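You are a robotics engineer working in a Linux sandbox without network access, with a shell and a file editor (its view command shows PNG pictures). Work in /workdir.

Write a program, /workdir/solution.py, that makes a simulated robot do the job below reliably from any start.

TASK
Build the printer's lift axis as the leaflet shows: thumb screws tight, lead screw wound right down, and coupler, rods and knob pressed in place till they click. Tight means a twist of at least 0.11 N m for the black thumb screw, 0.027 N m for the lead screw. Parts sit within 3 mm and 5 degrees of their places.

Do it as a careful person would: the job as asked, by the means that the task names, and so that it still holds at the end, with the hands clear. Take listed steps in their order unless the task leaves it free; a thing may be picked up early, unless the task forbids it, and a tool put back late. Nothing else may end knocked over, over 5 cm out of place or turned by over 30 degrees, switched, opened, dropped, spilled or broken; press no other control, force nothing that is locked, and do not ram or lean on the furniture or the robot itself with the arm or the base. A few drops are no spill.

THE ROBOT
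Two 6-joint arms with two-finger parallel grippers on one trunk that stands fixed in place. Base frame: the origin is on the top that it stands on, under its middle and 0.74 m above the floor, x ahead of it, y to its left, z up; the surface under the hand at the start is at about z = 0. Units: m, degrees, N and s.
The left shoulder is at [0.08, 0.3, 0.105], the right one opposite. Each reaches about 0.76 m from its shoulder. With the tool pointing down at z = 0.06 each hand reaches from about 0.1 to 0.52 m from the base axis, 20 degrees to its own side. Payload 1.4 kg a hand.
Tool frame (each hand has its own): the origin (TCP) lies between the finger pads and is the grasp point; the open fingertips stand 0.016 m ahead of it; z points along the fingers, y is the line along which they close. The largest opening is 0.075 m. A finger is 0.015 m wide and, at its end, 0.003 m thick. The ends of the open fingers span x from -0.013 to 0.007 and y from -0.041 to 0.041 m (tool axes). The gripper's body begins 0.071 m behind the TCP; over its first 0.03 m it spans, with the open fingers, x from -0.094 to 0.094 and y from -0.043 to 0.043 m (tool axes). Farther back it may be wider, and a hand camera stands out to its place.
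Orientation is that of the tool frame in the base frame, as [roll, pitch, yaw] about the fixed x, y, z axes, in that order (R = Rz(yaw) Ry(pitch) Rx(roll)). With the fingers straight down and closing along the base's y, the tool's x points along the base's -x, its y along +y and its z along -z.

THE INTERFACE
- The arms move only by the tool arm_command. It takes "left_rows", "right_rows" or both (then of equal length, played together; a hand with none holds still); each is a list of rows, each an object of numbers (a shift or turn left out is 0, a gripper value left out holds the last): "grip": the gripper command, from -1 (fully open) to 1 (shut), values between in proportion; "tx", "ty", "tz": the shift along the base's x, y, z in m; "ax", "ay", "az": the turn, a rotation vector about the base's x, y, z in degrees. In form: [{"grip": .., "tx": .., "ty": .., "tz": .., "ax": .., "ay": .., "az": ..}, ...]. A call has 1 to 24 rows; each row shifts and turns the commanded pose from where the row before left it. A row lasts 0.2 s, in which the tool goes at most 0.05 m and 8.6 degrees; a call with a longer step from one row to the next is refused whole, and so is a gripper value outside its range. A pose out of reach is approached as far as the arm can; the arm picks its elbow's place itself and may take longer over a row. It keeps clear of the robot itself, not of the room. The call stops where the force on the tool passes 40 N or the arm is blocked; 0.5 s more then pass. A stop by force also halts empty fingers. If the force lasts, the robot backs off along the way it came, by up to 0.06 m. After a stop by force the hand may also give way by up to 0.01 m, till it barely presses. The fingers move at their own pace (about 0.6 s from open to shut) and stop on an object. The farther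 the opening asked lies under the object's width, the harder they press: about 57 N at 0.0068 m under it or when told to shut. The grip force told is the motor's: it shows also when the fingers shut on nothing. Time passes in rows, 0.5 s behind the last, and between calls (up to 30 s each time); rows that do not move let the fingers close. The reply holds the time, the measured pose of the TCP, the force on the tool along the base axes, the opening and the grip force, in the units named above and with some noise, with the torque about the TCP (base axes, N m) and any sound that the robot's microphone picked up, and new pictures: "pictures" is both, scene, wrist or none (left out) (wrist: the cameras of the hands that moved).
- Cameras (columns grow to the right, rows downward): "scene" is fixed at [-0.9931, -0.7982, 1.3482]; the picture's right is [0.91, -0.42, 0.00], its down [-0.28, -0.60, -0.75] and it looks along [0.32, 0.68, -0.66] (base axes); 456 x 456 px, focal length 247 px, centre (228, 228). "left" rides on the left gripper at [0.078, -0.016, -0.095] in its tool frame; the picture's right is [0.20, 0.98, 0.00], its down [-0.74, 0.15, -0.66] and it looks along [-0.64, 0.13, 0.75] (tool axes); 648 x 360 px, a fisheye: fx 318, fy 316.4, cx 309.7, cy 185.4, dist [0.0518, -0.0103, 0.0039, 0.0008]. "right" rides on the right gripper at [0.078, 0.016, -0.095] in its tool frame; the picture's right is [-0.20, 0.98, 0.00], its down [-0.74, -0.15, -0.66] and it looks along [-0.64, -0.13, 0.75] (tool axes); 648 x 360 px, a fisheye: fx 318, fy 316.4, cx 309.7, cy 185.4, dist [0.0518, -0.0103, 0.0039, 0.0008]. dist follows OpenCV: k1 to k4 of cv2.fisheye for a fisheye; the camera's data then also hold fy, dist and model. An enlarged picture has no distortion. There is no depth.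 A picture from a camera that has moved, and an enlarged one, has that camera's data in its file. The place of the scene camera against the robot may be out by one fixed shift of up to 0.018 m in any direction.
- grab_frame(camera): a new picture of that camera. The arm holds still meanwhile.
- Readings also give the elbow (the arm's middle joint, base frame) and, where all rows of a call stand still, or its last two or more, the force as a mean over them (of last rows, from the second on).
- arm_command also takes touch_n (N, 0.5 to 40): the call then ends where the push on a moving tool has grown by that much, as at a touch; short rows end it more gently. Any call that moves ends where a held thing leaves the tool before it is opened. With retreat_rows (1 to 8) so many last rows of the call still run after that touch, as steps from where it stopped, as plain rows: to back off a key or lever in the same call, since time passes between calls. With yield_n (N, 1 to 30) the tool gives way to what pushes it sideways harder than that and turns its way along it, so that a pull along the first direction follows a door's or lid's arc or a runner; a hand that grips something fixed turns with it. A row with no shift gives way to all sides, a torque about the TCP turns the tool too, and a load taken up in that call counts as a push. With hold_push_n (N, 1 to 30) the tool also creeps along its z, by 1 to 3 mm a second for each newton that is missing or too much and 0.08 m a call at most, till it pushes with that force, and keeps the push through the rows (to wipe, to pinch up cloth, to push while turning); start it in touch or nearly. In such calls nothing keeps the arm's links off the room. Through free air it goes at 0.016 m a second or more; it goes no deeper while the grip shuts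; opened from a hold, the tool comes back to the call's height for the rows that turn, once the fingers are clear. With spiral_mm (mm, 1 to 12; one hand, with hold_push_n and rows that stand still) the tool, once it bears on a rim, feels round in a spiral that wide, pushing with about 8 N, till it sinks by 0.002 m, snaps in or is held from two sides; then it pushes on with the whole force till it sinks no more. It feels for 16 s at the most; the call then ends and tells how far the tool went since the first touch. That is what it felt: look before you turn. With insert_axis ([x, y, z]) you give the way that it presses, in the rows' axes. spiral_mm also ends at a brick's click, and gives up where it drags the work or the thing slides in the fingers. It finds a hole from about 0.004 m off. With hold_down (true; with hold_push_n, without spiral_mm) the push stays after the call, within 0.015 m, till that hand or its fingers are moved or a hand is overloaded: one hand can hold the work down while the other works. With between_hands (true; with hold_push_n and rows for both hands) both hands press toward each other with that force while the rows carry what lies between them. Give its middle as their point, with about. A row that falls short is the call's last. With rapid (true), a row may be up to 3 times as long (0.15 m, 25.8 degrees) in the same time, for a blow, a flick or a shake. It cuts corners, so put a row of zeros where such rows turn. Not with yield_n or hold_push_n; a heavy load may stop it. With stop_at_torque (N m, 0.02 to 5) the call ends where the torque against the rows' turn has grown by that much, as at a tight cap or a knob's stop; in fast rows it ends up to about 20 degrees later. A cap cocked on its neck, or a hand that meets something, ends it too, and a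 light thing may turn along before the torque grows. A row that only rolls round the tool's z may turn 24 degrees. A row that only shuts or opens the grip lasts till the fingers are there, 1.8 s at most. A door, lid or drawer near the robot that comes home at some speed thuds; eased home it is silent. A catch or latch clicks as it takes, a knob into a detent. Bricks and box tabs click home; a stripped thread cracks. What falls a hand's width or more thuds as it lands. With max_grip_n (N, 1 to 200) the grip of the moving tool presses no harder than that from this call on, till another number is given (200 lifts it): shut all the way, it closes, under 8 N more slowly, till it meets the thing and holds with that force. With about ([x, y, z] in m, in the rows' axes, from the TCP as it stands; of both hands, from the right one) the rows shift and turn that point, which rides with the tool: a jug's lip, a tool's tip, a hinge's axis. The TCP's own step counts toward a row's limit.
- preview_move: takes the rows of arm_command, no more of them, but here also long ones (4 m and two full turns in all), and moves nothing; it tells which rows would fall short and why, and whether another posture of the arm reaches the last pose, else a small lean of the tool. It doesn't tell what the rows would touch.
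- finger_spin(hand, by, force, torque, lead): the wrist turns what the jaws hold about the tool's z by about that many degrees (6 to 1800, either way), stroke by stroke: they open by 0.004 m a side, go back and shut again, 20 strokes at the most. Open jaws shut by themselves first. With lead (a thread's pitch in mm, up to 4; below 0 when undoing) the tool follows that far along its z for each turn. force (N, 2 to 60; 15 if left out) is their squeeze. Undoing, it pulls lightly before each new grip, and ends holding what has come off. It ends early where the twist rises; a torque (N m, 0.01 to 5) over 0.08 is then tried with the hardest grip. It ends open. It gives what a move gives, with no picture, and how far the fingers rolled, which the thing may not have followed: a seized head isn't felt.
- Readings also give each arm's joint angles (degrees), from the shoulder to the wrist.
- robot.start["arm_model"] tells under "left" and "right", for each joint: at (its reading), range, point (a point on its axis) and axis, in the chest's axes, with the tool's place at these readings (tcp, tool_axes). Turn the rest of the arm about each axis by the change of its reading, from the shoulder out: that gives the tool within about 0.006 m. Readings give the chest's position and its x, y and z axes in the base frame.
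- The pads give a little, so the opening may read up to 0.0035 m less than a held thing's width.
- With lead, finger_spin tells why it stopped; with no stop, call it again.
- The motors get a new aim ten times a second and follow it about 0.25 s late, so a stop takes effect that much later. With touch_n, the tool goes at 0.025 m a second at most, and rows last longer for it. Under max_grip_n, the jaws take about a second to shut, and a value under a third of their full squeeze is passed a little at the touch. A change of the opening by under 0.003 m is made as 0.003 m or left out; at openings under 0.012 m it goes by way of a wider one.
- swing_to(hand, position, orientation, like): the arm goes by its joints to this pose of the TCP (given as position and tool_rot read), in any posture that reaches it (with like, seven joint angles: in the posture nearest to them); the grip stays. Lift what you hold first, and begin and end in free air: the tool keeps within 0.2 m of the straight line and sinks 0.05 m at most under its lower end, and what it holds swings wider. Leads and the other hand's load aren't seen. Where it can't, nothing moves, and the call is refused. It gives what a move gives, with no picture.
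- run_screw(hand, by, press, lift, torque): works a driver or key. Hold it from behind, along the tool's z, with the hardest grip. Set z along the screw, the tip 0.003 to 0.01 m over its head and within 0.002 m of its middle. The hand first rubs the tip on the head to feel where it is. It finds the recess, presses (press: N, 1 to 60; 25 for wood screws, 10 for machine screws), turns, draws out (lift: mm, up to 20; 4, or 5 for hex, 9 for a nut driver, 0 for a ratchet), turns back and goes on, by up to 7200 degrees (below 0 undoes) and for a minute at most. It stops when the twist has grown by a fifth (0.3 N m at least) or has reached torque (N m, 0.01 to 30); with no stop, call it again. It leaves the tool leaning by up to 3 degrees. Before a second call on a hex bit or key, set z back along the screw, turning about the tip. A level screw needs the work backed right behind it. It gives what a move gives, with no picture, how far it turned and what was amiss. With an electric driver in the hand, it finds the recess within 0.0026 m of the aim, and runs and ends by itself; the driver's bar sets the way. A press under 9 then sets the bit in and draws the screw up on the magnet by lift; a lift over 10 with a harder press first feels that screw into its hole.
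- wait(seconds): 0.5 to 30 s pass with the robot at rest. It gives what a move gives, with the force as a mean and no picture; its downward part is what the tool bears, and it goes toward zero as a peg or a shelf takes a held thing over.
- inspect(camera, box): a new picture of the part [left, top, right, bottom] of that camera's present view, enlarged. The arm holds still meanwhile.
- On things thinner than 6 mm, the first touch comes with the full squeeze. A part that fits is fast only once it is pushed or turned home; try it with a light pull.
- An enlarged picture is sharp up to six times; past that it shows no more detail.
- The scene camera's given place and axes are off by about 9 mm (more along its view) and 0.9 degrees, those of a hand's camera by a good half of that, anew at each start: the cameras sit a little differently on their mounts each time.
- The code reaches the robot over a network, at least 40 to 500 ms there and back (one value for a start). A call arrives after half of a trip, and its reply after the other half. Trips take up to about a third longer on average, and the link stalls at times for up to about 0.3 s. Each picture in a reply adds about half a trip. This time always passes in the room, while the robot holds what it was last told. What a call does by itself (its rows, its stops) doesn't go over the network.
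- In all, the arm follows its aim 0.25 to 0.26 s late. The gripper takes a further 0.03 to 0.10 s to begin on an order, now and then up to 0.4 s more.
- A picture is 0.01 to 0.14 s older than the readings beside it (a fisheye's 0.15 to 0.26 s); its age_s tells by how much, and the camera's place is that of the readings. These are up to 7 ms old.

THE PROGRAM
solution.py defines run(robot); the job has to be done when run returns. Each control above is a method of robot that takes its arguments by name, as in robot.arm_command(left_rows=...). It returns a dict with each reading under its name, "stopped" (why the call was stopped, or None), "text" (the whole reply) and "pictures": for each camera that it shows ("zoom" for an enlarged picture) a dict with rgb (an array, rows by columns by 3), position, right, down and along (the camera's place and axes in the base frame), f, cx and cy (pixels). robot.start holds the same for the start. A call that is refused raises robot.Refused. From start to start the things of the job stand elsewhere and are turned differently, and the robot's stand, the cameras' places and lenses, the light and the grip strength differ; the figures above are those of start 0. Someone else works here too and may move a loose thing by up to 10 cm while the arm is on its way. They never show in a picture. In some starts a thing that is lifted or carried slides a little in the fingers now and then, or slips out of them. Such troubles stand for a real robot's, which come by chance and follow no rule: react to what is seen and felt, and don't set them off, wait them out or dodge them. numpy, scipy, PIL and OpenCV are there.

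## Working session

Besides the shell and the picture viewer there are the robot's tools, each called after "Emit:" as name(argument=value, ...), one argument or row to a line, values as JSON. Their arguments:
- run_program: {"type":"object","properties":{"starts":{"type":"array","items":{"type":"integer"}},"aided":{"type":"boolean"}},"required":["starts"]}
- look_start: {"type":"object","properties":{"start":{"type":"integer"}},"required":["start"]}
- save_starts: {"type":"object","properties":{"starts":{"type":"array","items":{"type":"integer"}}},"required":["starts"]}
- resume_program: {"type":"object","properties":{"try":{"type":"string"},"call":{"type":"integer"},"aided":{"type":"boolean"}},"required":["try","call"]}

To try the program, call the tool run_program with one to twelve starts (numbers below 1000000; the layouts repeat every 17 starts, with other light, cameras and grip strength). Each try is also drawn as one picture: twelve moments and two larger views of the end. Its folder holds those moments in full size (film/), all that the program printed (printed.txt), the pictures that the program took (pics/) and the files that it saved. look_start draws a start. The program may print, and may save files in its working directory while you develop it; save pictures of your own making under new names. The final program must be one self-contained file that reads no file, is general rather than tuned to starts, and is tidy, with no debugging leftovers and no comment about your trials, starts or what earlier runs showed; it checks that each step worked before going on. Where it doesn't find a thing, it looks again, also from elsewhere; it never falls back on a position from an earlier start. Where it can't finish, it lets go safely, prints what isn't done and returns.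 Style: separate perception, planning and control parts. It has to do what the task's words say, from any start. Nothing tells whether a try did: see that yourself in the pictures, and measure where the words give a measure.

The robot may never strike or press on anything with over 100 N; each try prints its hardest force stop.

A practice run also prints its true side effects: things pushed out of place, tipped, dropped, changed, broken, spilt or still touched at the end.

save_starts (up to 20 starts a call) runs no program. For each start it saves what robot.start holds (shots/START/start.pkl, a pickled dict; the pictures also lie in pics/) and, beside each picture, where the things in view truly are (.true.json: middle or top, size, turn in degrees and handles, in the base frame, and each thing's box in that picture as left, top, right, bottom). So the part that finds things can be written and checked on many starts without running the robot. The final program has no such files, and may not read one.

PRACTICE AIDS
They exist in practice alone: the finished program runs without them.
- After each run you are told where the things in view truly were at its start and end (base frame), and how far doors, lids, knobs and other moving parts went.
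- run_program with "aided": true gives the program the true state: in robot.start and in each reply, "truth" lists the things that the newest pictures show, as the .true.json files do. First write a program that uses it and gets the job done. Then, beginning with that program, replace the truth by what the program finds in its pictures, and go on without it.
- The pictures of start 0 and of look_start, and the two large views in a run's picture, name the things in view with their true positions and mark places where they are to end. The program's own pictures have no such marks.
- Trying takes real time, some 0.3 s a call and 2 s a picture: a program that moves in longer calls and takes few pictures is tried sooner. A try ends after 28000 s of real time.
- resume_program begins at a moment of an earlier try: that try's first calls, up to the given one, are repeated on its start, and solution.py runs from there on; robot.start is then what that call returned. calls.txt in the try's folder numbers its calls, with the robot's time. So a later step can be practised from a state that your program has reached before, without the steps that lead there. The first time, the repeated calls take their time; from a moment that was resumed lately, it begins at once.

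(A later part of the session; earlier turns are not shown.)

```bash
cd /workdir/dev; cat src/g_tgrasp.py
```

```text
class Hold:
    """A way to pinch a part: its width there, the heights and sideways places of the pinch (best first),
    how much wider the fingers open to take it and the way they leave it by, in the tool's axes; all in mm.

    The pads may be skewed against the part's axis (by 90 degrees they pinch it endwise) and turned about it,
    and those on a round part that lies may slant against the level."""

    TILTS = np.array([0, 10, 20, 26, 32, 38, 44, 50, 55, 60, 70, 80, 90, 105, 120, 135, 150, 165])

    def __init__(self, width, heights, places=(0,), spare=13, way_out=(0, 0, -45), skews=(0,), turns=(0,), slants=(0,)):
        self.width, self.heights, self.places = width * MM, np.array(heights) * MM, np.array(places) * MM
        self.spare, self.way_out, self.slants = spare * MM, np.array(way_out) * MM, slants
        options = list(itertools.product(enumerate(self.heights), self.places, skews, turns,
                                         np.union1d(self.TILTS, -self.TILTS), np.array([0, 2, 3.5, 5]) * MM))
        self.tools = np.array([shift(place, 0, height) @ turn(Z, turned) @ turn(X, skew_) @ turn(Y, -tilt) @ DOWN
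                               @ shift(*-PINCH - depth * Z) for (_, height), place, skew_, turned, tilt, depth in options])
        self.costs = np.array([0.25 * rank + 40 * abs(place) + abs(skew_ - skews[0]) / 60 + 300 * depth
                               for (rank, _), place, skew_, *_, depth in options])
        self.shallow = np.array([depth > 0 for *_, depth in options])

    def narrow(self):
        return Hold(self.width / MM, self.heights / MM, self.places / MM, 6, self.way_out / MM, slants=SLANTS)

    def backed(self, poses, share=1.0):
        return poses @ shift(*share * self.way_out)

    def grasps(self, name, pose=np.eye(4)):
        """Tool poses in a part's frame that come at it from above, and their costs; a fallen part may be pinched less deep."""
        steep = ((pose @ spins_of(name, pose))[:, 2, :3] @ self.tools[:, :3, 2].T).min(0) < -np.cos(np.radians(48))
        chosen = steep & (~self.shallow | (lean_of(pose) > 45))
        return self.tools[chosen], self.costs[chosen]


SIDEWAYS, SLANTS = (-30, 0, -10), (0, 14, -14, 26, -26)
HOLDS = {
    'foot': Hold(54, (21,), (36, -36, 42, -42)),
    'motor': Hold(42, (30, 32.5)),
    'strap': Hold(34, (8.6, 9.4, 10.4), (0, 18, -18)),
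    'screw': Hold(17, (27,)),
    'coupler': Hold(19, (15, 18)),
    'rod': Hold(10, (108, 116, 100, 125, 135), way_out=SIDEWAYS),
    'sleeve': Hold(20, (48, 54, 40, 30, 20, 12)),
    'carriage': Hold(34, (9.2, 10), (0, 22, -22, 40, -40)),
    'bushing': Hold(21, (20.5,)),
    'lead screw': Hold(8, (85, 95, 105, 75, 65), way_out=SIDEWAYS),
    'top block': Hold(34, (9.5, 11), (0, 22, -22)),
    'knob': Hold(26, (9.5, 11)),
}
SHANK_HOLD = Hold(4.8, (8, 5), (0, 2, -2), 11, skews=(0, 18, -18), slants=SLANTS)
SHAFT_HOLD = Hold(5, (53,), spare=15, turns=range(0, 90, 10))
WEIGHTS = {'foot': 2.0, 'motor': 2.7, 'rod': 1.0, 'carriage': 0.5, 'lead screw': 0.5, 'top block': 0.5}
SLIDES = [shift(*PINCH - 0.003 * Z) @ turn(Y, angle) @ shift(*-PINCH) for angle in (5, -5)]
SPARE_TO_LEAVE, HOVER = 0.008, 0.016
# The least gap to other things and the least degrees to a joint's limit: as a rule, and where nothing else serves.
MARGINS = ((0.0008, 1.5), (-0.001, 0.0), (-0.002, -1.5))


def hold_of(name):
    return HOLDS[kind_of(name)]


def holds_for(name, pose):
    """The usual hold of a part, then those for one that lies close to something."""
    length = bounds(shape_of(name))[1][2] / MM
    holds = [hold_of(name), hold_of(name).narrow()]
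    if 75 < lean_of(pose) < 105 and length < 62:
        holds.append(Hold(length, (length / 2,), spare=9, skews=(90,)))
        holds += [SHANK_HOLD] * (kind_of(name) == 'screw')
    return holds + [SHAFT_HOLD] * (name == 'motor' and lean_of(pose) < 20)


def squared(grasp):
    """A skewed grasp as it is once the closing pads have turned the part square to them."""
    skew_, pinch = np.degrees(np.arcsin(np.clip(grasp[2, 1], -1, 1))), shift(*apply(grasp, PINCH))
    return pinch @ turn(np.cross(Z, grasp[:3, 1]), skew_) @ inverse(pinch) @ grasp if 1 < abs(skew_) < 45 else grasp


def spins_of(name, pose, slants=(0,)):
    """The turns about its axis under which a part at this pose looks the same and can be pinched level or at these slants."""
    count, firsts = symmetry_of(name) or 24, [0.0]
    if is_lying(pose):
        count, firsts = 2, firsts if symmetry_of(name) else heading(pose[2, :2]) + np.array(slants)
    return np.array([turn(Z, first + 360 * k / count) for first in firsts for k in range(count)])


class Seat:
    """Where a part is to go and how it gets there; heights are in mm above that place.

    At each entry the part meets something narrow, at its rest it stops by its own weight, and it may
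    be let go by as much as its fall above that. The guides are the parts that it is fitted to."""

    def __init__(self, pose, entries=(), guides=(), rest=0, fall=0, push=0, thread=None, parent='foot'):
        self.pose, self.parent, self.guides, self.push, self.thread = pose, parent, guides, push, thread
        self.entries, self.rest, self.fall = np.array(entries) * MM, rest * MM, fall * MM
        self.top = max(self.entries, default=0.0)

    def falls(self):
        return [fall for fall in np.array([0, 5, 10, 16, 24, 34, 46]) * MM if fall <= self.fall]


class Thread:
    """A thread's pitch in mm, how it is held and squeezed (N) for winding, and the twist (N m) that ends a stroke.

    The fingers follow the sinking screw over its last so many mm."""

    def __init__(self, pitch, hold, squeeze, twist=None, follow=0):
        self.pitch, self.hold, self.squeeze, self.twist, self.follow = pitch * MM, hold, squeeze, twist, follow * MM


class Move:
    """A planned way to take a part: by which hand, under which spin of the part, and where it will be left."""

    def __init__(self, cost, hand, hold, grasp, spin, seat):
        self.cost, self.hand, self.hold, self.grasp, self.spin, self.seat = cost, hand, hold, grasp, spin, seat


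def cheapest(moves):
    return min((move for move in moves if move and move.cost < np.inf), key=lambda move: move.cost, default=None)


def station_costs(full, bare, hold, poses, rises, push, least_gap, least_slack):
    """For tool poses at which a part is taken or left: how poor each is; inf where it can't be done.

    The open hand must be able to back off, the hand with the part to stand so much higher, and the
    motors to aim far enough for the push. With a rise of 0 the part is known to fit into the hand."""
    stops = [(full, hold.backed(poses, share)) for share in (0, 0.33, 1) if share or 0 not in rises]
    stops += [(bare, moved(poses, rise * Z)) for rise in rises]
    cost = (np.degrees(np.arccos(np.clip(-poses[:, 2, 2], -1, 1))) / 32) ** 2
    alive = np.flatnonzero(np.all([full.slack(full.belief.solve(full.hand, stop)) > least_slack for _, stop in stops], 0))
    if push and len(alive):
        q = full.belief.solve(full.hand, poses[alive])
        ahead = yielding(full.hand, q, push)
        cost[alive] += 0.4 * np.maximum(0, 2 - full.slack(q + ahead)) + (push / strongest_push(full.hand, q)) ** 2
    for space, stop in stops:
        q, gap = space.postures(stop[alive], least_slack)
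        good = gap >= least_gap
        alive, q, gap = alive[good], q[good], gap[good]
        cost[alive] += 0.6 * np.exp(-gap / 0.003) + 0.5 * np.exp(-space.slack(q) / 4) + 0.1 * (q[:, 4] / 40) ** 2 + space.ill_luck(q)
    result = np.full(len(poses), np.inf)
    result[alive] = cost[alive]
    return result


class Planner:
    """Chooses hands, grasps, viewpoints and spots on the table."""

    def __init__(self, link, belief):
        self.link, self.belief, self.clutter, self.margins = link, belief, list(UNSEEN), MARGINS[0]

    def boldly(self, plan, *arguments):
        """Makes a plan with ever smaller margins till there is one; None if there is none."""
        try:
            for self.margins in MARGINS:
                result = plan(*arguments)
                if result is not None:
                    break
            return result
        finally:
            self.margins = MARGINS[0]

    def blocks(self, without=None):
        return self.clutter + self.belief.blocks(without)

    def body(self, hand, postures=()):
        q = np.vstack([self.belief.true_joints(hand), *postures])
        return body_balls(self.belief, hand, q, self.link.opening(hand))

    def space(self, hand, others_postures=(), opening=None):
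        """The room as it is now, and with the other arm also at these postures."""
        held, cargo = self.belief.held_by(hand), None
        if held:
            cargo = part_balls(held)
            cargo[:, :3] = apply(self.belief.local[held], cargo[:, :3])
        return Space(self.belief, hand, self.blocks(held), opening or self.link.opening(hand), cargo,
                     self.body(OTHER[hand], others_postures))

    def stations(self, hand, name, pose, hold, grasps, rises, spare, push=0):
        """For each grasp: the cost of taking or leaving a part at a pose, and the best spin for it."""
        spins, blocks, opening = spins_of(name, pose, hold.slants), self.blocks(name), hold.width + spare
        full = Space(self.belief, hand, blocks + blocks_of(name, pose), opening)
        poses = (pose @ spins @ grasps[:, None]).reshape(-1, 4, 4)
        cost = station_costs(full, Space(self.belief, hand, blocks, opening), hold, poses, rises, push, *self.margins)
        cost = cost.reshape(-1, len(spins))
        return cost.min(1), spins[cost.argmin(1)]

    def lift_for(self, name):
        """How far a part is raised to be free of what it stands in."""
        if self.belief.parent[name] == 'foot':
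            return SEATS[name].top + HOVER - self.misfit(name)[0][2]
        return 0.032 if name in RACKED else 0.02

    def misfit(self, name):
        """How far a part on the foot lies from its seat, and by what angle it is turned from it."""
        T = inverse(SEATS[name].pose) @ self.belief.local[name]
        turned = wrap(yaw_of(T), 360 / symmetry_of(name)) if symmetry_of(name) else 0.0
        return apply(T, middle_of(name)) - middle_of(name), float(np.hypot(lean_of(T), turned))

    def taking(self, hand, name, pose, hold, grasps):
        return self.stations(hand, name, pose, hold, grasps, [self.lift_for(name)], hold.spare)

    def leaving(self, hand, name, seat, hold, grasps):
        """For each grasp: the cost of bringing a part to its seat, its spin there and the height it is let go at."""
        cost, spins = np.full(len(grasps), np.inf), np.tile(np.eye(4), (len(grasps), 1, 1))
        heights = np.zeros(len(grasps))
        for fall in seat.falls():
            open_ = np.flatnonzero(cost > 90 * fall + 1)
            if len(open_):
                height = (0.0 if seat.push else seat.rest) + fall
                rises = np.linspace(0, seat.top + HOVER - height, 2 + int(seat.top / 0.04))
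                pose = moved(self.belief.pose(seat.parent) @ seat.pose, height * Z)
                new, spin = self.stations(hand, name, pose, hold, grasps[open_], rises, SPARE_TO_LEAVE, seat.push / 2)
                better = new + 90 * fall < cost[open_]
                chosen = open_[better]
                cost[chosen], spins[chosen], heights[chosen] = new[better] + 90 * fall, spin[better], height
        return cost, spins, heights

    def delivery(self, hand, name, seat, hold):
        """For a held part: the cost of bringing it to a seat, its spin there and the height it is let go at; or None."""
        (cost,), (spin,), (height,) = self.leaving(hand, name, seat, hold, inverse(self.belief.local[name])[None])
        return (cost, spin, height) if cost < np.inf else None

    def respin(self, name, move):
        """The spin under which a move's grasp takes a part as it lies now, or None."""
        (cost,), (spin,) = self.taking(move.hand, name, self.belief.pose(name), move.hold, move.grasp[None])
        return spin if cost < np.inf else None

    def jostling(self, name, before, after):
        """How deep a part that turns from one pose to another would swing into its neighbours."""
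        balls = part_balls(name)
        then, now = gaps(np.array([apply(pose, balls[:, :3]) for pose in (before, after)]), balls[:, 3], self.blocks(name))
        return max(0.0, (np.minimum(then, 0.002) - now).max())

    def takes(self, name, pose, hold):
        """The ways to take a part from a pose: for each hand that can, the best grasps with their spins and costs."""
        (grasps, costs), found = hold.grasps(name, pose), []
        for hand in HANDS if len(grasps) else ():
            take, spins = self.taking(hand, name, pose, hold, grasps)
            for i in np.flatnonzero(np.isfinite(take) & (np.abs(grasps[:, 2, 1]) > 0.1)):
                take[i] += 1500 * self.jostling(name, pose, pose @ spins[i] @ grasps[i] @ inverse(squared(grasps[i])))
            best = np.argsort(costs + take)[:min(160, np.isfinite(take).sum())]
            if len(best):
                found.append((hand, hold, grasps[best], spins[best], (costs + take)[best]))
        return found

    def direct(self, name, takes, seat):
        """The best of some ways to take a part by which it comes to a seat in one hand, also if it slides a little; or None."""
        moves = []
        for hand, hold, grasps, spins, costs in takes:
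            held = np.array([squared(grasp) for grasp in grasps])
            total = costs + self.leaving(hand, name, seat, hold, held)[0]
            best = np.flatnonzero(total < total.min() + 1.2)
            for slide in SLIDES if seat.parent == 'foot' and len(best) > 1 else ():
                total[best] += 0.6 * np.isinf(self.leaving(hand, name, seat, hold, held[best] @ slide)[0])
            moves.append(Move(total.min(), hand, hold, grasps[total.argmin()], spins[total.argmin()], seat))
        return cheapest(moves)

    def pressing(self, name, seat):
        """The best way to pinch a part that rests on its seat, so as to push it home; or None."""
        hold, moves = hold_of(name), []
        grasps, costs = hold.grasps(name)
        for hand in HANDS:
            cost, spins = self.stations(hand, name, self.belief.pose(name), hold, grasps, [], SPARE_TO_LEAVE, 2 * seat.push)
            best = (cost + costs).argmin()
            moves.append(Move(cost[best] + costs[best], hand, hold, grasps[best], spins[best], seat))
        return cheapest(moves)

    def free_spots(self, name, reach):
        """A few spots on the table with so much room for a part, near it and in good reach."""
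        grid = np.array(list(itertools.product(np.arange(0.1, 0.46, 0.015), np.arange(-0.48, 0.48, 0.015), [0.008])))
        room = np.min([block.distance(grid) for block in self.blocks(name) + TRUNK], 0)
        spare = room - reach
        wishes = [self.belief.pose(name)[:2, 3], (0.28, 0.0), (0.38, 0.0), (0.32, 0.2), (0.32, -0.2), (0.2, 0.1), (0.2, -0.1)]
        cost = cdist(wishes, grid[:, :2]) + 4 * np.maximum(0, 0.035 - spare) + (spare < 0.008)
        return grid[np.unique(cost.argmin(1)), :2]

    def rests(self, name):
        """Steady poses for a part on free spots of the table."""
        rests = [rest for rest in resting_poses(name)
                 if lean_of(rest) < 120 and abs(rest[2, 1]) < 0.5 and heart_of(name)[2] * rest[2, 2] < 2 * hold_of(name).width]
        if name in ('carriage', 'top block') and lean_of(self.belief.pose(name)) > 70:
            rests.append(laid_down(name, turn(Y, 90)))
        return [on_table(*spot, yaw) @ rest for spot, rest in itertools.product(self.free_spots(name, reach_of(name)), rests)
                for yaw in yaws_of(name, rest, 45 if is_lying(rest) else 30)]

    def relay(self, name, takes):
        """The best move to a spot on the table from which a part can be brought on to its seat, or None."""
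        moves = []
        for via in self.rests(name) if takes else ():
            first = self.direct(name, takes, Seat(via, parent='base'))
            if first and 0.5 * first.cost + 2 < min([np.inf] + [move.cost for move in moves]):
                onward = self.direct(name, self.takes(name, via, hold_of(name)), SEATS[name])
                first.cost = 0.5 * first.cost + 2 + (onward.cost if onward else 20 + lean_of(via) / 20)
                moves.append(first)
        return cheapest(moves)

    def holes_for(self, name):
        """A part's hole in the stand, as a list of seats."""
        if name not in RACKED or 'stand' not in self.belief.local:
            return []
        return [Seat(RACKED[name], [(top_of('stand')[2] - RACKED[name][2, 3]) / MM], fall=5, parent='stand')]

    def hole_under(self, name):
        """The seat in whose hole a held part already stands, or None."""
        for seat in (SEATS[name], *self.holes_for(name)):
            T = inverse(seat.pose) @ self.belief.relative(seat.parent, name)[0]
            depth = seat.top - T[2, 3]
            if depth > 0.003 and norm(T[:2, 3]) < 0.001 + 0.25 * depth and lean_of(T) < 8:
                return seat
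        return None

    def refuge(self, hand, name, hold):
        """The best place to set a held part down: on the table, in its hole of the stand, or else on end; or None."""
        seats = [Seat(pose, parent='base', fall=16) for pose in self.rests(name)] + self.holes_for(name)
        on_end = [Seat(on_table(*spot, 0), parent='base') for spot in self.free_spots(name, 0.03) if is_long(name)]
        ways = [(self.delivery(hand, name, seat, hold), seat) for seat in seats + on_end]
        options = [(way[0] + 6 * (seat in on_end), seat) for way, seat in ways if way]
        return min(options, key=lambda option: option[0], default=(0, None))[1]

    def strain(self, foot):
        """The cost of the hardest part to fit with the foot at a pose; round parts can be fitted from any side."""
        before, worst = self.belief.snapshot(), 0.0
        self.belief.local['foot'] = foot
        for name, seat in SEATS.items():
            if symmetry_of(name) and worst < np.inf:
                grasps, costs = hold_of(name).grasps(name)
                worst = max(worst, min((costs + self.leaving(hand, name, seat, hold_of(name), grasps)[0]).min() for hand in HANDS))
            self.belief.put(name, 'foot', seat.pose, spread(1, 1))
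        self.belief.go_back(before)
        return worst

    def foot_site(self):
        """A pose a little way off at which the foot serves better than where it stands, or None."""
        foot, balls = self.belief.pose('foot'), part_balls('foot')
        best = (min(self.strain(foot), 99) - 1.5, None)
        ways = [(0, 0)] + [0.03 * np.array([np.cos(a), np.sin(a)]) for a in np.radians(np.arange(0, 360, 60))]
        for way, angle in itertools.product(ways, (0, 22, -22)) if best[0] > 4 else ():
            site = moved(foot, np.r_[way, 0.0]) @ turn(Z, angle)
            if gaps(apply(site, balls[:, :3] * [1, 1, 0]) + 0.01 * Z, 0.0, self.blocks('foot') + TRUNK).min() > 0.0095:
                best = min(best, (self.strain(site) + 10 * norm(way) + abs(angle) / 100, site), key=lambda option: option[0])
        return best[1]

    def transfer(self, name):
        """The next move that brings a part toward its seat, or None. Clutter mapped right at the part may be the part itself."""
        pose = self.belief.pose(name)
        for radius in (0.0, 0.016, 0.024, 0.034):
            if radius:
                self.clutter[0].carve(apply(pose, heart_of(name)), radius)
            for hold in holds_for(name, pose):
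                takes = self.takes(name, pose, hold)
                move = self.direct(name, takes, SEATS[name]) if hold.width == hold_of(name).width else None
                if move is None or move.cost > 9:
                    move = cheapest([move, self.relay(name, takes)])
                if move:
                    return move
        return None

    def handier(self, name):
        """The next move for a part, which first changes names with its twin if that is easier to take."""
        move, twin = self.transfer(name), name.replace('1', '2')
        if twin != name and self.belief.parent[name] == self.belief.parent.get(twin) == 'base' and (not move or move.cost > 6):
            self.belief.swap(name, twin)
            other = self.transfer(name)
            if other and (not move or other.cost < move.cost - 1):
                return other
            self.belief.swap(name, twin)
        return move

    def clearing(self, name):
        """A loose part that lies close to another and a move that sets it aside, or None."""
        heart = apply(self.belief.pose(name), heart_of(name))[None]
        loose = [other for other in SEATS if other != name and self.belief.parent.get(other) == 'base']
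        away = {other: min(block.distance(heart)[0] for block in blocks_of(other, self.belief.pose(other))) for other in loose}
        for other in sorted(loose, key=away.get):
            pose = self.belief.pose(other)
            for hold in holds_for(other, pose) if away[other] < reach_of(name) + 0.02 else ():
                move = self.relay(other, self.takes(other, pose, hold))
                if move:
                    return other, move
        return None

    def lookouts(self, hand, target, distances, elevations, others_postures=(), berth=0.022, tried=(), along=None):
        """Postures from which a hand's camera sees a point, best along some line, and how poor each is."""
        space, mount = self.space(hand, others_postures), self.belief.local[camera_of(hand)]
        for rolls, asides in (((-22, 0, 22), (0,)), ((-50, 0, 50), (-32, 32))):
            poses = viewing_poses(mount, target, distances, elevations, rolls, asides)
            q, gap = space.postures(poses, 3)
            if (gap > berth).sum() > 8:
                break
        q, eye = q[gap > berth], (poses[gap > berth] @ mount)[:, :3, 3]
        distance = np.linalg.norm(eye - target, axis=1)
        sight = target + unit(eye - target)[:, None] * np.array([12, 18, 25, 33, 42, 52, 64, 78, 94, 112, 135])[:, None] * MM
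        hidden = (gaps(sight, 0.002, space.blocks) < 0).any(1)
        shaded = (cdist(sight[:, 3:].reshape(-1, 3), space.other[0]) < space.other[1] + 0.012).any(1).reshape(-1, 8).any(1)
        cost = 2.0 * hidden + 3.0 * shaded + 2.5 * (SIDE[hand] * q[:, 0] < -100) + 6 * distance + space.ill_luck(q)
        cost += np.linalg.norm((q - self.belief.true_joints(hand)) * JOINT_SWEEP, axis=1)
        if along is not None:
            aligned = np.abs(unit(eye - target) @ along)
            q, eye, cost = q[aligned > 0.33], eye[aligned > 0.33], (cost + 5 * (1 - aligned))[aligned > 0.33]
        for place in tried:
            cost += 3 * np.exp(-(np.linalg.norm(unit(eye - target) - unit(place - target), axis=1) / 0.5) ** 2)
        return q, cost

    def strokes(self, name, seat):
        """The hand, grasp and tool headings that wind a screw farthest in one stroke, and the heading to come by; or None."""
        hold, best = seat.thread.hold, (0.0, None)
        axis = frame(origin=(self.belief.pose(seat.parent) @ seat.pose)[:3, 3])
        grasps, costs = hold.grasps(name)
        angles = np.arange(0, -360, -10.0)
        poses = axis @ np.array([turn(Z, angle) for angle in angles]) @ grasps[:, None]
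        raised = moved(poses, seat.thread.follow * Z)
        for hand in HANDS:
            space = Space(self.belief, hand, self.blocks(name), hold.width + hold.spare)
            q, gap = space.postures(poses, 4)
            free = (gap > 0.0012) & (space.postures(raised, 4)[1] > 0.0012)
            doors = np.all([space.postures(hold.backed(raised, share), 2)[1] > 0.0012 for share in (0.33, 0.67, 1)], 0)
            onward = free & np.roll(free, -1, 1) & (np.abs(np.roll(q, -1, 1) - q).max(2) < 25)
            for grasp, cost, row, door, postures in zip(grasps, costs, onward, doors, q):
                lengths = [np.r_[np.roll(row, -first), False].argmin() for first in range(len(row))]
                first = int(np.argmax(lengths))
                steps = np.arange(lengths[first] + 1)
                ways_in = steps[np.roll(door, -first)[steps]]
                cost += 5 * space.ill_luck(np.roll(postures, -first, 0)[steps]).max()
                merit = lengths[first] / (1 + 0.1 * cost + (180 - lean_of(grasp)) / 100)
                if lengths[first] > 2 and len(ways_in) and merit > best[0]:
                    headings = angles[first] - 10 * steps
                    best = (merit, (hand, grasp, headings, headings[ways_in[len(ways_in) // 3]]))
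        return best[1]
```

```bash
cd /workdir/dev; cat src/i_skills.py
```

```text
# Joint angles of the left arm, high above everything, from which its camera sees its side of the table.
SURVEY_POSTURES = np.array([[-24, -14, 93, 79, 15, -52], [-52, -26, 101, 77, 27, -58], [-28, 4, 68, 67, 28, -107],
                            [10, -30, 96, 77, 11, -71], [45, -35, 113, 75, 43, -101], [65, -5, 99, 71, 37, -105],
                            [52, -1, 77, 83, -11, 103], [10, -36, 96, 82, -32, 105]], float)
UNSEEN = [Block(shift(0.3, 0, 0.09), (1, 1, 0.09)), Block(shift(0.68, 0, 0.14), (0.3, 1, 0.135))]


def pecks_for(name):
    """Small changes of a part's pose by which it is tried at a narrow place, in their order."""
    near, far = ([shift(radius * np.cos(a), radius * np.sin(a)) for a in np.radians([0, 180, 90, 270]) + radius / MM]
                 for radius in (1.3 * MM, 2.4 * MM))
    turns = [turn(Z, angle) for angle in (1.6, -1.6, 3, -3) if symmetry_of(name)]
    return [np.eye(4)] * 2 + turns[:2] + near + turns[2:] + far


def mirrored(hand, q):
    return q * [SIDE[hand], 1, 1, 1, SIDE[hand], SIDE[hand]]


class Hands:
    """What the two arms can do with the parts."""

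    def __init__(self, link, belief, eyes, planner):
        self.link, self.belief, self.eyes, self.planner = link, belief, eyes, planner
        self.arms, self.hold = {hand: Arm(link, belief, hand) for hand in HANDS}, {}

    # ---- Getting about

    def travel(self, hand, q, berth=0.018):
        arm = self.arms[hand]
        space = self.planner.space(hand)
        for share in (1.0, 0.55, 0.25):
            route = space.route(arm.joints(), q, share * berth)
            if route is not None:
                self.belief.trodden[hand] = [*self.belief.trodden[hand][-20:], arm.joints(), *route]
                for posture in route:
                    arm.follow([posture], min(0.6 if self.belief.held_by(hand) else 1.0, 2 * share), rest=int(np.array_equal(posture, q)))
                return
        self.belief.unlucky[hand].append(q)
        raise NoWay(f'the {hand} arm finds no free way')

    def rise(self, hand):
        """Lifts a hand from where it stands at the start, clear of what may be between its fingers."""
        arm = self.arms[hand]
        start = arm.pose()
        outward = start[:2, 3] - shoulder(hand)[:2]
        plane, far = on_table(*shoulder(hand)[:2], heading(outward)), norm(outward)
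        facing = turn(Z, yaw_of(start @ DOWN) - heading(outward)) @ DOWN
        for reach, height, tilt, pace in ((far, 0.14, 3, 0.5), (far - 0.01, 0.23, 23, 1), (min(far, 0.2), 0.23, 23, 1)):
            if start[2, 3] < 0.2:
                arm.glide(plane @ shift(reach, 0, height) @ turn(Y, -tilt) @ facing, pace=pace, rest=0)

    def assume(self, hand, posture):
        """Goes high above the table to a posture that is given for the left arm."""
        offsets = self.belief.errors[hand][0]
        q = np.clip(mirrored(hand, posture), LOWEST + offsets + 3, HIGHEST + offsets - 3)
        if np.abs(q - self.arms[hand].joints()).max() > 6:
            self.travel(hand, q, 0.025)

    def park(self, hand):
        self.assume(hand, PARKED)

    def approach(self, hand, poses):
        """Goes to the first of these tool poses, with the other arm out of the way of them all."""
        q = self.belief.solve(hand, np.array(poses))
        if np.isnan(q).any():
            raise Setback('a pose is out of reach')
        mine, other = self.planner.body(hand, q), self.planner.body(OTHER[hand])
        if (cdist(mine[0], other[0]) - mine[1][:, None] - other[1]).min() < 0.04:
            self.park(OTHER[hand])
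        try:
            self.travel(hand, q[0])
        except NoWay:
            self.park(OTHER[hand])
            self.travel(hand, q[0])

    def take_post(self, hand, postures, costs):
        """Goes to the best of some postures that can be reached; tells whether there was one."""
        for best in np.argsort(costs)[:4]:
            if self.planner.space(hand).route(self.arms[hand].joints(), postures[best]) is not None:
                self.travel(hand, postures[best])
                return True
        return False

    def watch(self, hand, target, others_postures, along=None):
        """Points a hand's camera at a spot, clear of where the other arm will work; tells whether it could."""
        self.open_wide(hand)
        for way in (along, None) if along is not None else (None,):
            if self.take_post(hand, *self.planner.lookouts(hand, target, (0.22, 0.28, 0.35, 0.43), (20, 32, 45, 58), others_postures, along=way)):
                self.open_wide(hand)
                return True
        return False

    # ---- Taking and leaving

    def open_to(self, hand, opening):
        if abs(self.arms[hand].opening() - opening) > 0.0025:
            self.arms[hand].grip(opening, 200)

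    def open_wide(self, hand):
        """Gets empty fingers out of their camera's view, if there is room."""
        if self.planner.space(hand, opening=FULL_OPENING).clearance(self.arms[hand].joints())[0] > 0.008:
            self.open_to(hand, FULL_OPENING)

    def take(self, name, move):
        arm, lift = self.arms[move.hand], self.planner.lift_for(name)
        self.grasp(name, move)
        arm.carry(WEIGHTS.get(kind_of(name), 0.2))
        arm.glide(moved(arm.pose(), lift * Z), pace=0.4)

    def grasp(self, name, move):
        hand, arm, hold, spin = move.hand, self.arms[move.hand], move.hold, move.spin
        for _ in range(4):
            self.belief.reframe(name, spin)
            planned, doubts = self.belief.pose(name) @ move.grasp, resting_doubts(name, self.belief.pose(name))
            self.approach(hand, [hold.backed(planned), planned])
            self.open_to(hand, hold.width + hold.spare)
            seen = self.eyes.track([hand], name, doubts)
            if seen is False:
                raise Missing(name)
            goal = self.belief.pose(name) @ move.grasp
            if norm(goal[:3, 3] - planned[:3, 3]) < 0.008 and angle_between(goal[:3, 1], planned[:3, 1]) < 10:
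                break
            spin = self.planner.boldly(self.planner.respin, name, move)
            if spin is None:
                raise Setback(f'the {name} has moved')
        else:
            raise Setback(f'the {name} does not lie still')
        arm.glide(hold.backed(goal, 0.35), PINCH)
        if self.eyes.track([hand], name, doubts[:2] if is_lying(self.belief.pose(name)) or not seen else doubts[:1]) is False:
            arm.glide(hold.backed(goal), PINCH)
            raise Missing(name)
        self.close_on(hand, name, hold, move.grasp)

    def close_on(self, hand, name, hold, grasp):
        arm, goal = self.arms[hand], self.belief.pose(name) @ grasp
        arm.glide(goal, PINCH, pace=0.15)
        arm.settle(goal, PINCH, 0.0007)
        arm.grip(0.0, 200)
        TRACE('gripped', name=name, w=arm.opening(), miss=(arm.miss(goal, PINCH) * 1e3).round(1))
        self.hold[hand] = hold
        if not self.holds(hand):
            self.open_to(hand, hold.width + hold.spare)
            arm.glide(hold.backed(goal), PINCH)
            raise Missing(name)
        self.belief.hang(name, hand)
        self.belief.reframe(name, grasp @ inverse(squared(grasp)))
        grasp = squared(grasp)
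        self.belief.loosen(name, carried(grasp, spread([0.5, 2, 0.3], [2, 1, 2], PINCH)))
        self.belief.constrain(hand, name, inverse(grasp), np.linalg.inv(carried(grasp, spread([99, 0.25, 99], [0.3, 99, 0.3], PINCH))))

    def holds(self, hand):
        width = self.hold[hand].width
        return -min(0.0045, 0.6 * width) < self.arms[hand].opening() - width < 0.0012

    def let_go(self, hand, name, parent):
        arm = self.arms[hand]
        arm.grip(self.hold[hand].width + SPARE_TO_LEAVE, 200)
        self.belief.hang(name, parent)
        arm.carry(0.0)
        arm.glide(self.hold[hand].backed(arm.pose()))

    def review(self, hand, name):
        """Measures how a held part hangs in the fingers, with the other hand's camera too if that can be done."""
        pose, tool = self.belief.pose(name), self.arms[hand].pose()
        cameras = [OTHER[hand]] * self.watch(OTHER[hand], apply(pose, 0.02 * Z), (), tool[:3, 1]) + [hand]
        self.eyes.track_held(cameras, name, sliding_doubts(inverse(self.belief.local[name])), True)

    def dropped(self, hand):
        """The part that has slipped out of a hand, if any."""
        name = self.belief.held_by(hand)
        if name:
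            self.link.call('wait', seconds=1.0)
            if self.arms[hand].opening() < 0.5 * self.hold[hand].width:
                self.belief.hang(name, 'base')
                self.arms[hand].carry(0.0)
                return name
        return None


class NoWay(Setback):
    """An arm is hemmed in."""


class BadGrasp(Setback):
    """A part has to be set down and taken anew."""


class Missing(Setback):
    """A part is not where it was thought to be."""

    def __init__(self, name):
        super().__init__(f'the {name} is not where it was')
        self.name = name


def resting_doubts(name, pose):
    """By how much a part at rest may have shifted and turned about the vertical: a little, more, and more yet if it can roll."""
    if symmetry_of(name) or is_lying(pose):
        turns = np.array([0.02, 0.02, 1.0])
    else:
        turns = np.array([0.5, 0.5, 0.02]) if kind_of(name) in ('rod', 'lead screw', 'screw') else np.full(3, 0.02)
    level = inverse(pose) @ frame(origin=apply(pose, heart_of(name)))
    doubts = [carried(level, spread([size, size, 0.05], turns * size)) for size in (1.0, 6.0)]
    if is_lying(pose) and not symmetry_of(name):
        doubts.append(carried(level @ turn(Z, heading(pose[:3, 2])), spread([6, 18, 0.05], turns * 14)))
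    return doubts


def sliding_doubts(grasp):
    """By how much a part in this grasp may have slid and swung between the pads: a little, and much."""
    return [carried(grasp, spread([size, 0.15 * size, size], [0.2 * size, turned, 0.2 * size], PINCH)) + spread([0.01, 0.01, down], 0.01)
            for size, turned, down in ((0.7, 1.4, 0.01), (3, 6, 5))]


class Fitting:
    """Brings one held part onto its seat, watched by both cameras."""

    def __init__(self, hands, hand, name, seat, in_place=False):
        self.hands, self.belief, self.eyes, self.link = hands, hands.belief, hands.eyes, hands.link
        self.hand, self.arm, self.name, self.seat = hand, hands.arms[hand], name, seat
        self.grasp, self.offset, self.cameras = inverse(self.belief.local[name]), np.eye(4), [hand]
        self.clicks = self.link.clicks
        if in_place:
            yaw = yaw_of(inverse(seat.pose) @ self.belief.relative(seat.parent, name)[0])
            self.goal, self.lowest = seat.pose @ turn(Z, yaw - (wrap(yaw, 360 / symmetry_of(name)) if symmetry_of(name) else 0)), 0.0
            return
        way = hands.planner.boldly(hands.planner.delivery, hand, name, seat, hands.hold[hand])
        if way is None:
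            raise BadGrasp(f'the {name} cannot reach its place in this grasp')
        self.goal, self.lowest = seat.pose @ way[1], way[2]

    def place(self, height=0.0):
        """The pose that the part is to have at some height over its seat, shifted as its guides are there."""
        pose, strays = moved(self.belief.pose(self.seat.parent) @ self.goal, height * Z), []
        for guide in self.seat.guides:
            level = np.clip(self.goal[2, 3] + height - SEATS[guide].pose[2, 3], 0, top_of(guide)[2])
            strays.append(apply(self.belief.pose(guide) - self.belief.pose('foot') @ SEATS[guide].pose, level * Z))
        return moved(pose, np.mean(strays, 0) * [1, 1, 0]) if strays else pose

    def tool(self, height):
        return self.place(height) @ self.offset @ inverse(self.belief.local[self.name])

    def tip(self):
        return self.belief.local[self.name][:3, 3]

    def height(self):
        return self.belief.pose(self.name)[2, 3] - self.place()[2, 3]

    def go(self, height, pace=0.4, **options):
        reply = self.arm.glide(self.tool(height), self.tip(), pace, **options)
        if not self.hands.holds(self.hand):
            raise Setback(f'the {self.name} is not in the fingers as it was')
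        return reply

    def arrive(self):
        stations = [self.tool(height) for height in (self.seat.top + HOVER, self.lowest)]
        stations.append(self.hands.hold[self.hand].backed(stations[-1]))
        target = self.place()[:3, 3] + (self.seat.top + 0.006) * Z
        along = stations[0][:3, 1] if is_long(self.name) else None
        postures = self.belief.solve(self.hand, np.array(stations))
        if (self.seat.parent != 'base' or is_long(self.name)) and self.hands.watch(OTHER[self.hand], target, postures, along):
            self.cameras.append(OTHER[self.hand])
        if len(self.belief.unlucky[self.hand]) < 5 and self.eyes.slippage(self.name) > 0.008:
            raise Setback(f'the {self.name} has slid down in the fingers')
        self.hands.approach(self.hand, stations)

    def look(self, wary=False):
        """Measures the seat and the part; one that has slid far in the fingers is planned for anew."""
        parent, setbacks = self.seat.parent, len(self.belief.unlucky[self.hand])
        if parent != 'base' and self.eyes.track(self.cameras[::-1], parent, resting_doubts(parent, np.eye(4))) is False:
            raise Missing(parent)
        for guide in self.seat.guides:
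            self.eyes.track(self.cameras, guide, [spread([0.2, 0.2, 0.05], [0.1, 0.1, 0.3 * bool(symmetry_of(guide))])])
        cameras = self.cameras[::-1] if is_long(self.name) else self.cameras
        sure = self.eyes.track_held(cameras, self.name, sliding_doubts(self.grasp), wary or setbacks > 0)
        slide = self.grasp @ self.belief.local[self.name]
        if parent != 'base' and setbacks < 5 and not (sure and norm(slide[:3, 3]) < 0.006 and lean_of(slide) < 4):
            raise Setback(f'the {self.name} has slid in the fingers')

    def enter(self, entry):
        """Feels the part past a narrow place; a round one, which can't jam, is also given a light push."""
        depth = min(0.006, entry - self.lowest + 0.003)
        for attempt, offset in enumerate(pecks_for(self.name)):
            if attempt:
                self.go(entry + 0.005)
            if attempt < 2 and entry == self.seat.top or attempt == 1:
                self.look(attempt > 0)
            self.offset = offset
            self.go(entry + 0.004, 0.25)
            if self.arm.settle(self.tool(entry + 0.002), self.tip()) > 0.005:
                break
            for push in (0.0, 4.0) if attempt and not symmetry_of(self.name) else (0.0,):
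                self.go(entry - depth, 0.12, push=push)
                TRACE('enter', name=self.name, attempt=attempt, push=push, past=(entry - self.height()) * 1e3, F=self.link.force(self.hand))
                if self.height() < entry - min(0.003, entry - self.lowest - 0.001):
                    return
        raise Setback(f'the {self.name} does not go in')

    def lower(self):
        """Brings the part down to where it is let go; where that fails, it is drawn out again."""
        try:
            if not len(self.seat.entries):
                self.look()
                self.go(self.lowest + 0.006)
                self.arm.settle(self.tool(self.lowest + 0.004), self.tip())
            for entry in self.seat.entries[self.seat.entries > self.lowest]:
                self.enter(entry)
            floor = max(self.lowest, self.seat.rest)
            self.go(floor + 0.002, 0.3, push=0.0)
            self.go(floor - 0.002 * (self.lowest <= self.seat.rest), 0.15, push=0.0)
            TRACE('lowered', name=self.name, height=self.height() * 1e3, floor=floor * 1e3, F=self.link.force(self.hand), lat=(self.arm.miss(self.tool(floor), self.tip())[:2] * 1e3).round(1))
            aside = norm(self.arm.miss(self.tool(floor), self.tip())[:2]) * (self.seat.parent != 'base')
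            if self.height() > max(floor, self.seat.rest + self.seat.fall) + 0.006 or aside > 0.005:
                raise Setback(f'the {self.name} sticks above its place')
        except Setback:
            if self.hands.holds(self.hand):
                self.arm.glide(moved(self.arm.pose(), max(0.001, self.seat.top + HOVER - self.height()) * Z), pace=0.3)
            raise

    def stir(self):
        """Moves the part about on its seat by a little, and leaves it in the middle."""
        self.look()
        height = self.height()
        for self.offset in pecks_for(self.name)[1:8] + [np.eye(4)]:
            self.go(height, 0.2, push=0.0, rest=2)

    def clicked(self):
        return self.link.clicks > self.clicks

    def press(self):
        """Pushes harder step by step till the part clicks."""
        for push in np.arange(4, min(34, strongest_push(self.hand, self.arm.joints())), 3):
            if self.clicked() or self.go(self.height(), 0.25, push=push, rest=2)['stopped']:
                break
            TRACE('press', push=push, height=self.height() * 1e3, F=self.link.force(self.hand), lat=(self.arm.miss(self.tool(0), self.tip())[:2] * 1e3).round(1))
        self.go(self.height(), 0.4, push=0.0)

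    def release(self):
        """Lets the part go, and notes where it should now lie."""
        try:
            self.hands.let_go(self.hand, self.name, self.seat.parent)
        finally:
            pose = moved(self.goal, self.seat.rest * (not self.clicked()) * Z)
            doubt = spread([0.7, 0.7, 2], [1, 1, 0.01 + bool(symmetry_of(self.name))])
            self.belief.put(self.name, self.seat.parent, pose, doubt if self.seat.parent != 'base' else 4 * resting_doubts(self.name, pose)[0])


class Winding:
    """Turns a screw home stroke by stroke."""

    def __init__(self, hands, name):
        self.hands, self.belief, self.eyes, self.link = hands, hands.belief, hands.eyes, hands.link
        self.name, self.thread = name, SEATS[name].thread
        plan = hands.planner.strokes(name, SEATS[name])
        if plan is None:
            raise Setback(f'no hand can turn the {name}')
        self.hand, self.grasp, self.angles, self.door = plan
        self.arm, self.cameras, self.strokes = hands.arms[self.hand], [self.hand], 0
        self.opening = self.thread.hold.width + self.thread.hold.spare
        hands.hold[self.hand] = self.thread.hold

    def __enter__(self):
        stations = [self.thread.hold.backed(self.tool(self.door))] + [self.tool(angle) for angle in self.angles[::3]]
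        target = apply(self.tool(self.door), PINCH)
        if self.hands.watch(OTHER[self.hand], target, self.belief.solve(self.hand, np.array(stations))):
            self.cameras.append(OTHER[self.hand])
        self.hands.approach(self.hand, stations)
        self.hands.open_to(self.hand, self.opening)
        self.look()
        self.arm.glide(self.tool(self.door), PINCH)
        return self

    def __exit__(self, *_):
        self.hands.open_to(self.hand, self.opening)
        self.swing(self.door)
        self.arm.glide(self.thread.hold.backed(self.arm.pose()))

    def height(self):
        return self.hands.planner.misfit(self.name)[0][2]

    def tool(self, angle, sunk=0.0):
        above = max(0.0, self.height() - self.thread.follow) + sunk
        pinch = apply(self.grasp, PINCH)[2] * Z
        return frame(origin=apply(self.belief.pose(self.name), pinch - above * Z) - pinch) @ turn(Z, angle) @ self.grasp

    def angle(self):
        middle = self.angles.mean()
        return middle + wrap(yaw_of(self.arm.pose() @ inverse(self.grasp)) - middle)

    def look(self):
        if self.eyes.track(self.cameras, 'foot', resting_doubts('foot', np.eye(4))) is False:
            raise Missing('foot')
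        doubts = [spread([0.05, 0.05, size], 0.01) for size in ((0.01,) if is_long(self.name) else (0.6, 4.0))]
        if self.eyes.track(self.cameras, self.name, doubts) is False:
            raise Missing(self.name)

    def arc(self, end):
        start = self.angle()
        return np.linspace(start, end, 2 + int(abs(end - start) / 10))[1:]

    def swing(self, end):
        self.arm.follow(self.arm.postures([self.tool(angle) for angle in self.arc(end)]))

    def stroke(self, **options):
        """Takes a new grip and turns; gives the angle, and whether something stopped it."""
        self.swing(self.angles[0])
        self.strokes += 1
        if self.strokes % 3 == 0:
            self.look()
        self.arm.settle(self.tool(self.angles[0]), PINCH, 0.0008, 3)
        self.arm.grip(0.0, self.thread.squeeze)
        if not self.hands.holds(self.hand):
            raise Missing(self.name)
        start, angles = self.angle(), self.arc(self.angles[-1])
        sinks = np.minimum(self.thread.pitch * (start - angles) / 360, max(0.0, self.height() + 0.001))
        reply = self.arm.follow(self.arm.postures([self.tool(*aim) for aim in zip(angles, sinks)]), 0.9, push=0.5, **options)
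        turned = start - self.angle()
        self.belief.reframe(self.name, shift(z=-min(sinks[-1], self.thread.pitch * turned / 360)))
        TRACE('stroke', name=self.name, height=self.height() * 1e3, turned=turned, twist=self.link.readings[self.hand + '_moment'][2], F=self.link.force(self.hand), miss=(self.arm.miss(self.tool(self.angle()), PINCH) * 1e3).round(1))
        self.arm.glide(self.tool(self.angle() + 2), PINCH, push=0.0, rest=0)
        self.arm.grip(self.opening, 200)
        return turned, reply['stopped']

    def degrees_left(self):
        return 360 * max(0.0, self.height()) / self.thread.pitch

    def till_stopped(self, times):
        """Winds till the twist has ended so many strokes in a row early, the last one at once if it is to be tight."""
        allowance, stops, arc = 1.5 * self.degrees_left() + 2000, 0, np.ptp(self.angles)
        while allowance > 0:
            turned, stopped = self.stroke(stop_at_torque=self.thread.twist)
            stops, allowance = stops + 1 if stopped and turned < 0.85 * arc else 0, allowance - max(turned, 60)
            if stops >= times + 3 or stops >= times and self.height() < 0.002 and (times == 1 or turned < 15):
                return
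        raise Setback(f'the {self.name} does not come tight')

    def till_slipping(self):
        """Winds all the way down and on, with the fingers slipping on the screw, which they do at more than its twist."""
        left = self.degrees_left() + 420
        while left > 0:
            left -= max(self.stroke()[0], 20)


def seat_at(x, y, z, yaw=0.0):
    return shift(x * MM, y * MM, z * MM) @ turn(Z, yaw)


THUMB_THREAD = Thread(0.8, Hold(17, (28, 29.5), spare=9), squeeze=45, twist=0.15, follow=6)
LEAD_THREAD = Thread(8, Hold(8, (128, 120, 112, 104), spare=14, way_out=SIDEWAYS), squeeze=30)
SEATS = {
    'motor': Seat(seat_at(0, 0, 8), [20]),
    'strap': Seat(seat_at(0, 0, 46, 90), [22, 2], ['motor']),
    'screw 1': Seat(seat_at(0, POST_Y, 36.7), [17.5], ['strap'], rest=5.3, fall=5, thread=THUMB_THREAD),
    'screw 2': Seat(seat_at(0, -POST_Y, 36.7), [17.5], ['strap'], rest=5.3, fall=5, thread=THUMB_THREAD),
    'coupler': Seat(seat_at(0, 0, 57.5), [10.5], ['motor'], rest=2, push=16),
    'rod 1': Seat(seat_at(ROD_X, 0, 8), [20], rest=2, push=20),
    'rod 2': Seat(seat_at(-ROD_X, 0, 8), [20], rest=2, push=20),
    'sleeve 1': Seat(seat_at(ROD_X, 0, 28), [150], ['rod 1'], fall=46),
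    'sleeve 2': Seat(seat_at(-ROD_X, 0, 28), [150], ['rod 2'], fall=46),
    'carriage': Seat(seat_at(0, 0, 88), [90], ['rod 1', 'rod 2'], fall=46),
    'bushing 1': Seat(seat_at(ROD_X, 0, 89), [89], ['rod 1'], rest=15, fall=10),
    'bushing 2': Seat(seat_at(-ROD_X, 0, 89), [89], ['rod 2'], rest=15, fall=10),
    'lead screw': Seat(seat_at(0, 0, 70.5), [37.5], ['carriage'], rest=32, thread=LEAD_THREAD),
    'top block': Seat(seat_at(0, 0, 166), [39.5, 12], ['rod 1', 'rod 2', 'lead screw'], fall=5),
    'knob': Seat(seat_at(0, 0, 193.5), [12], ['lead screw'], rest=2, push=16),
}
```

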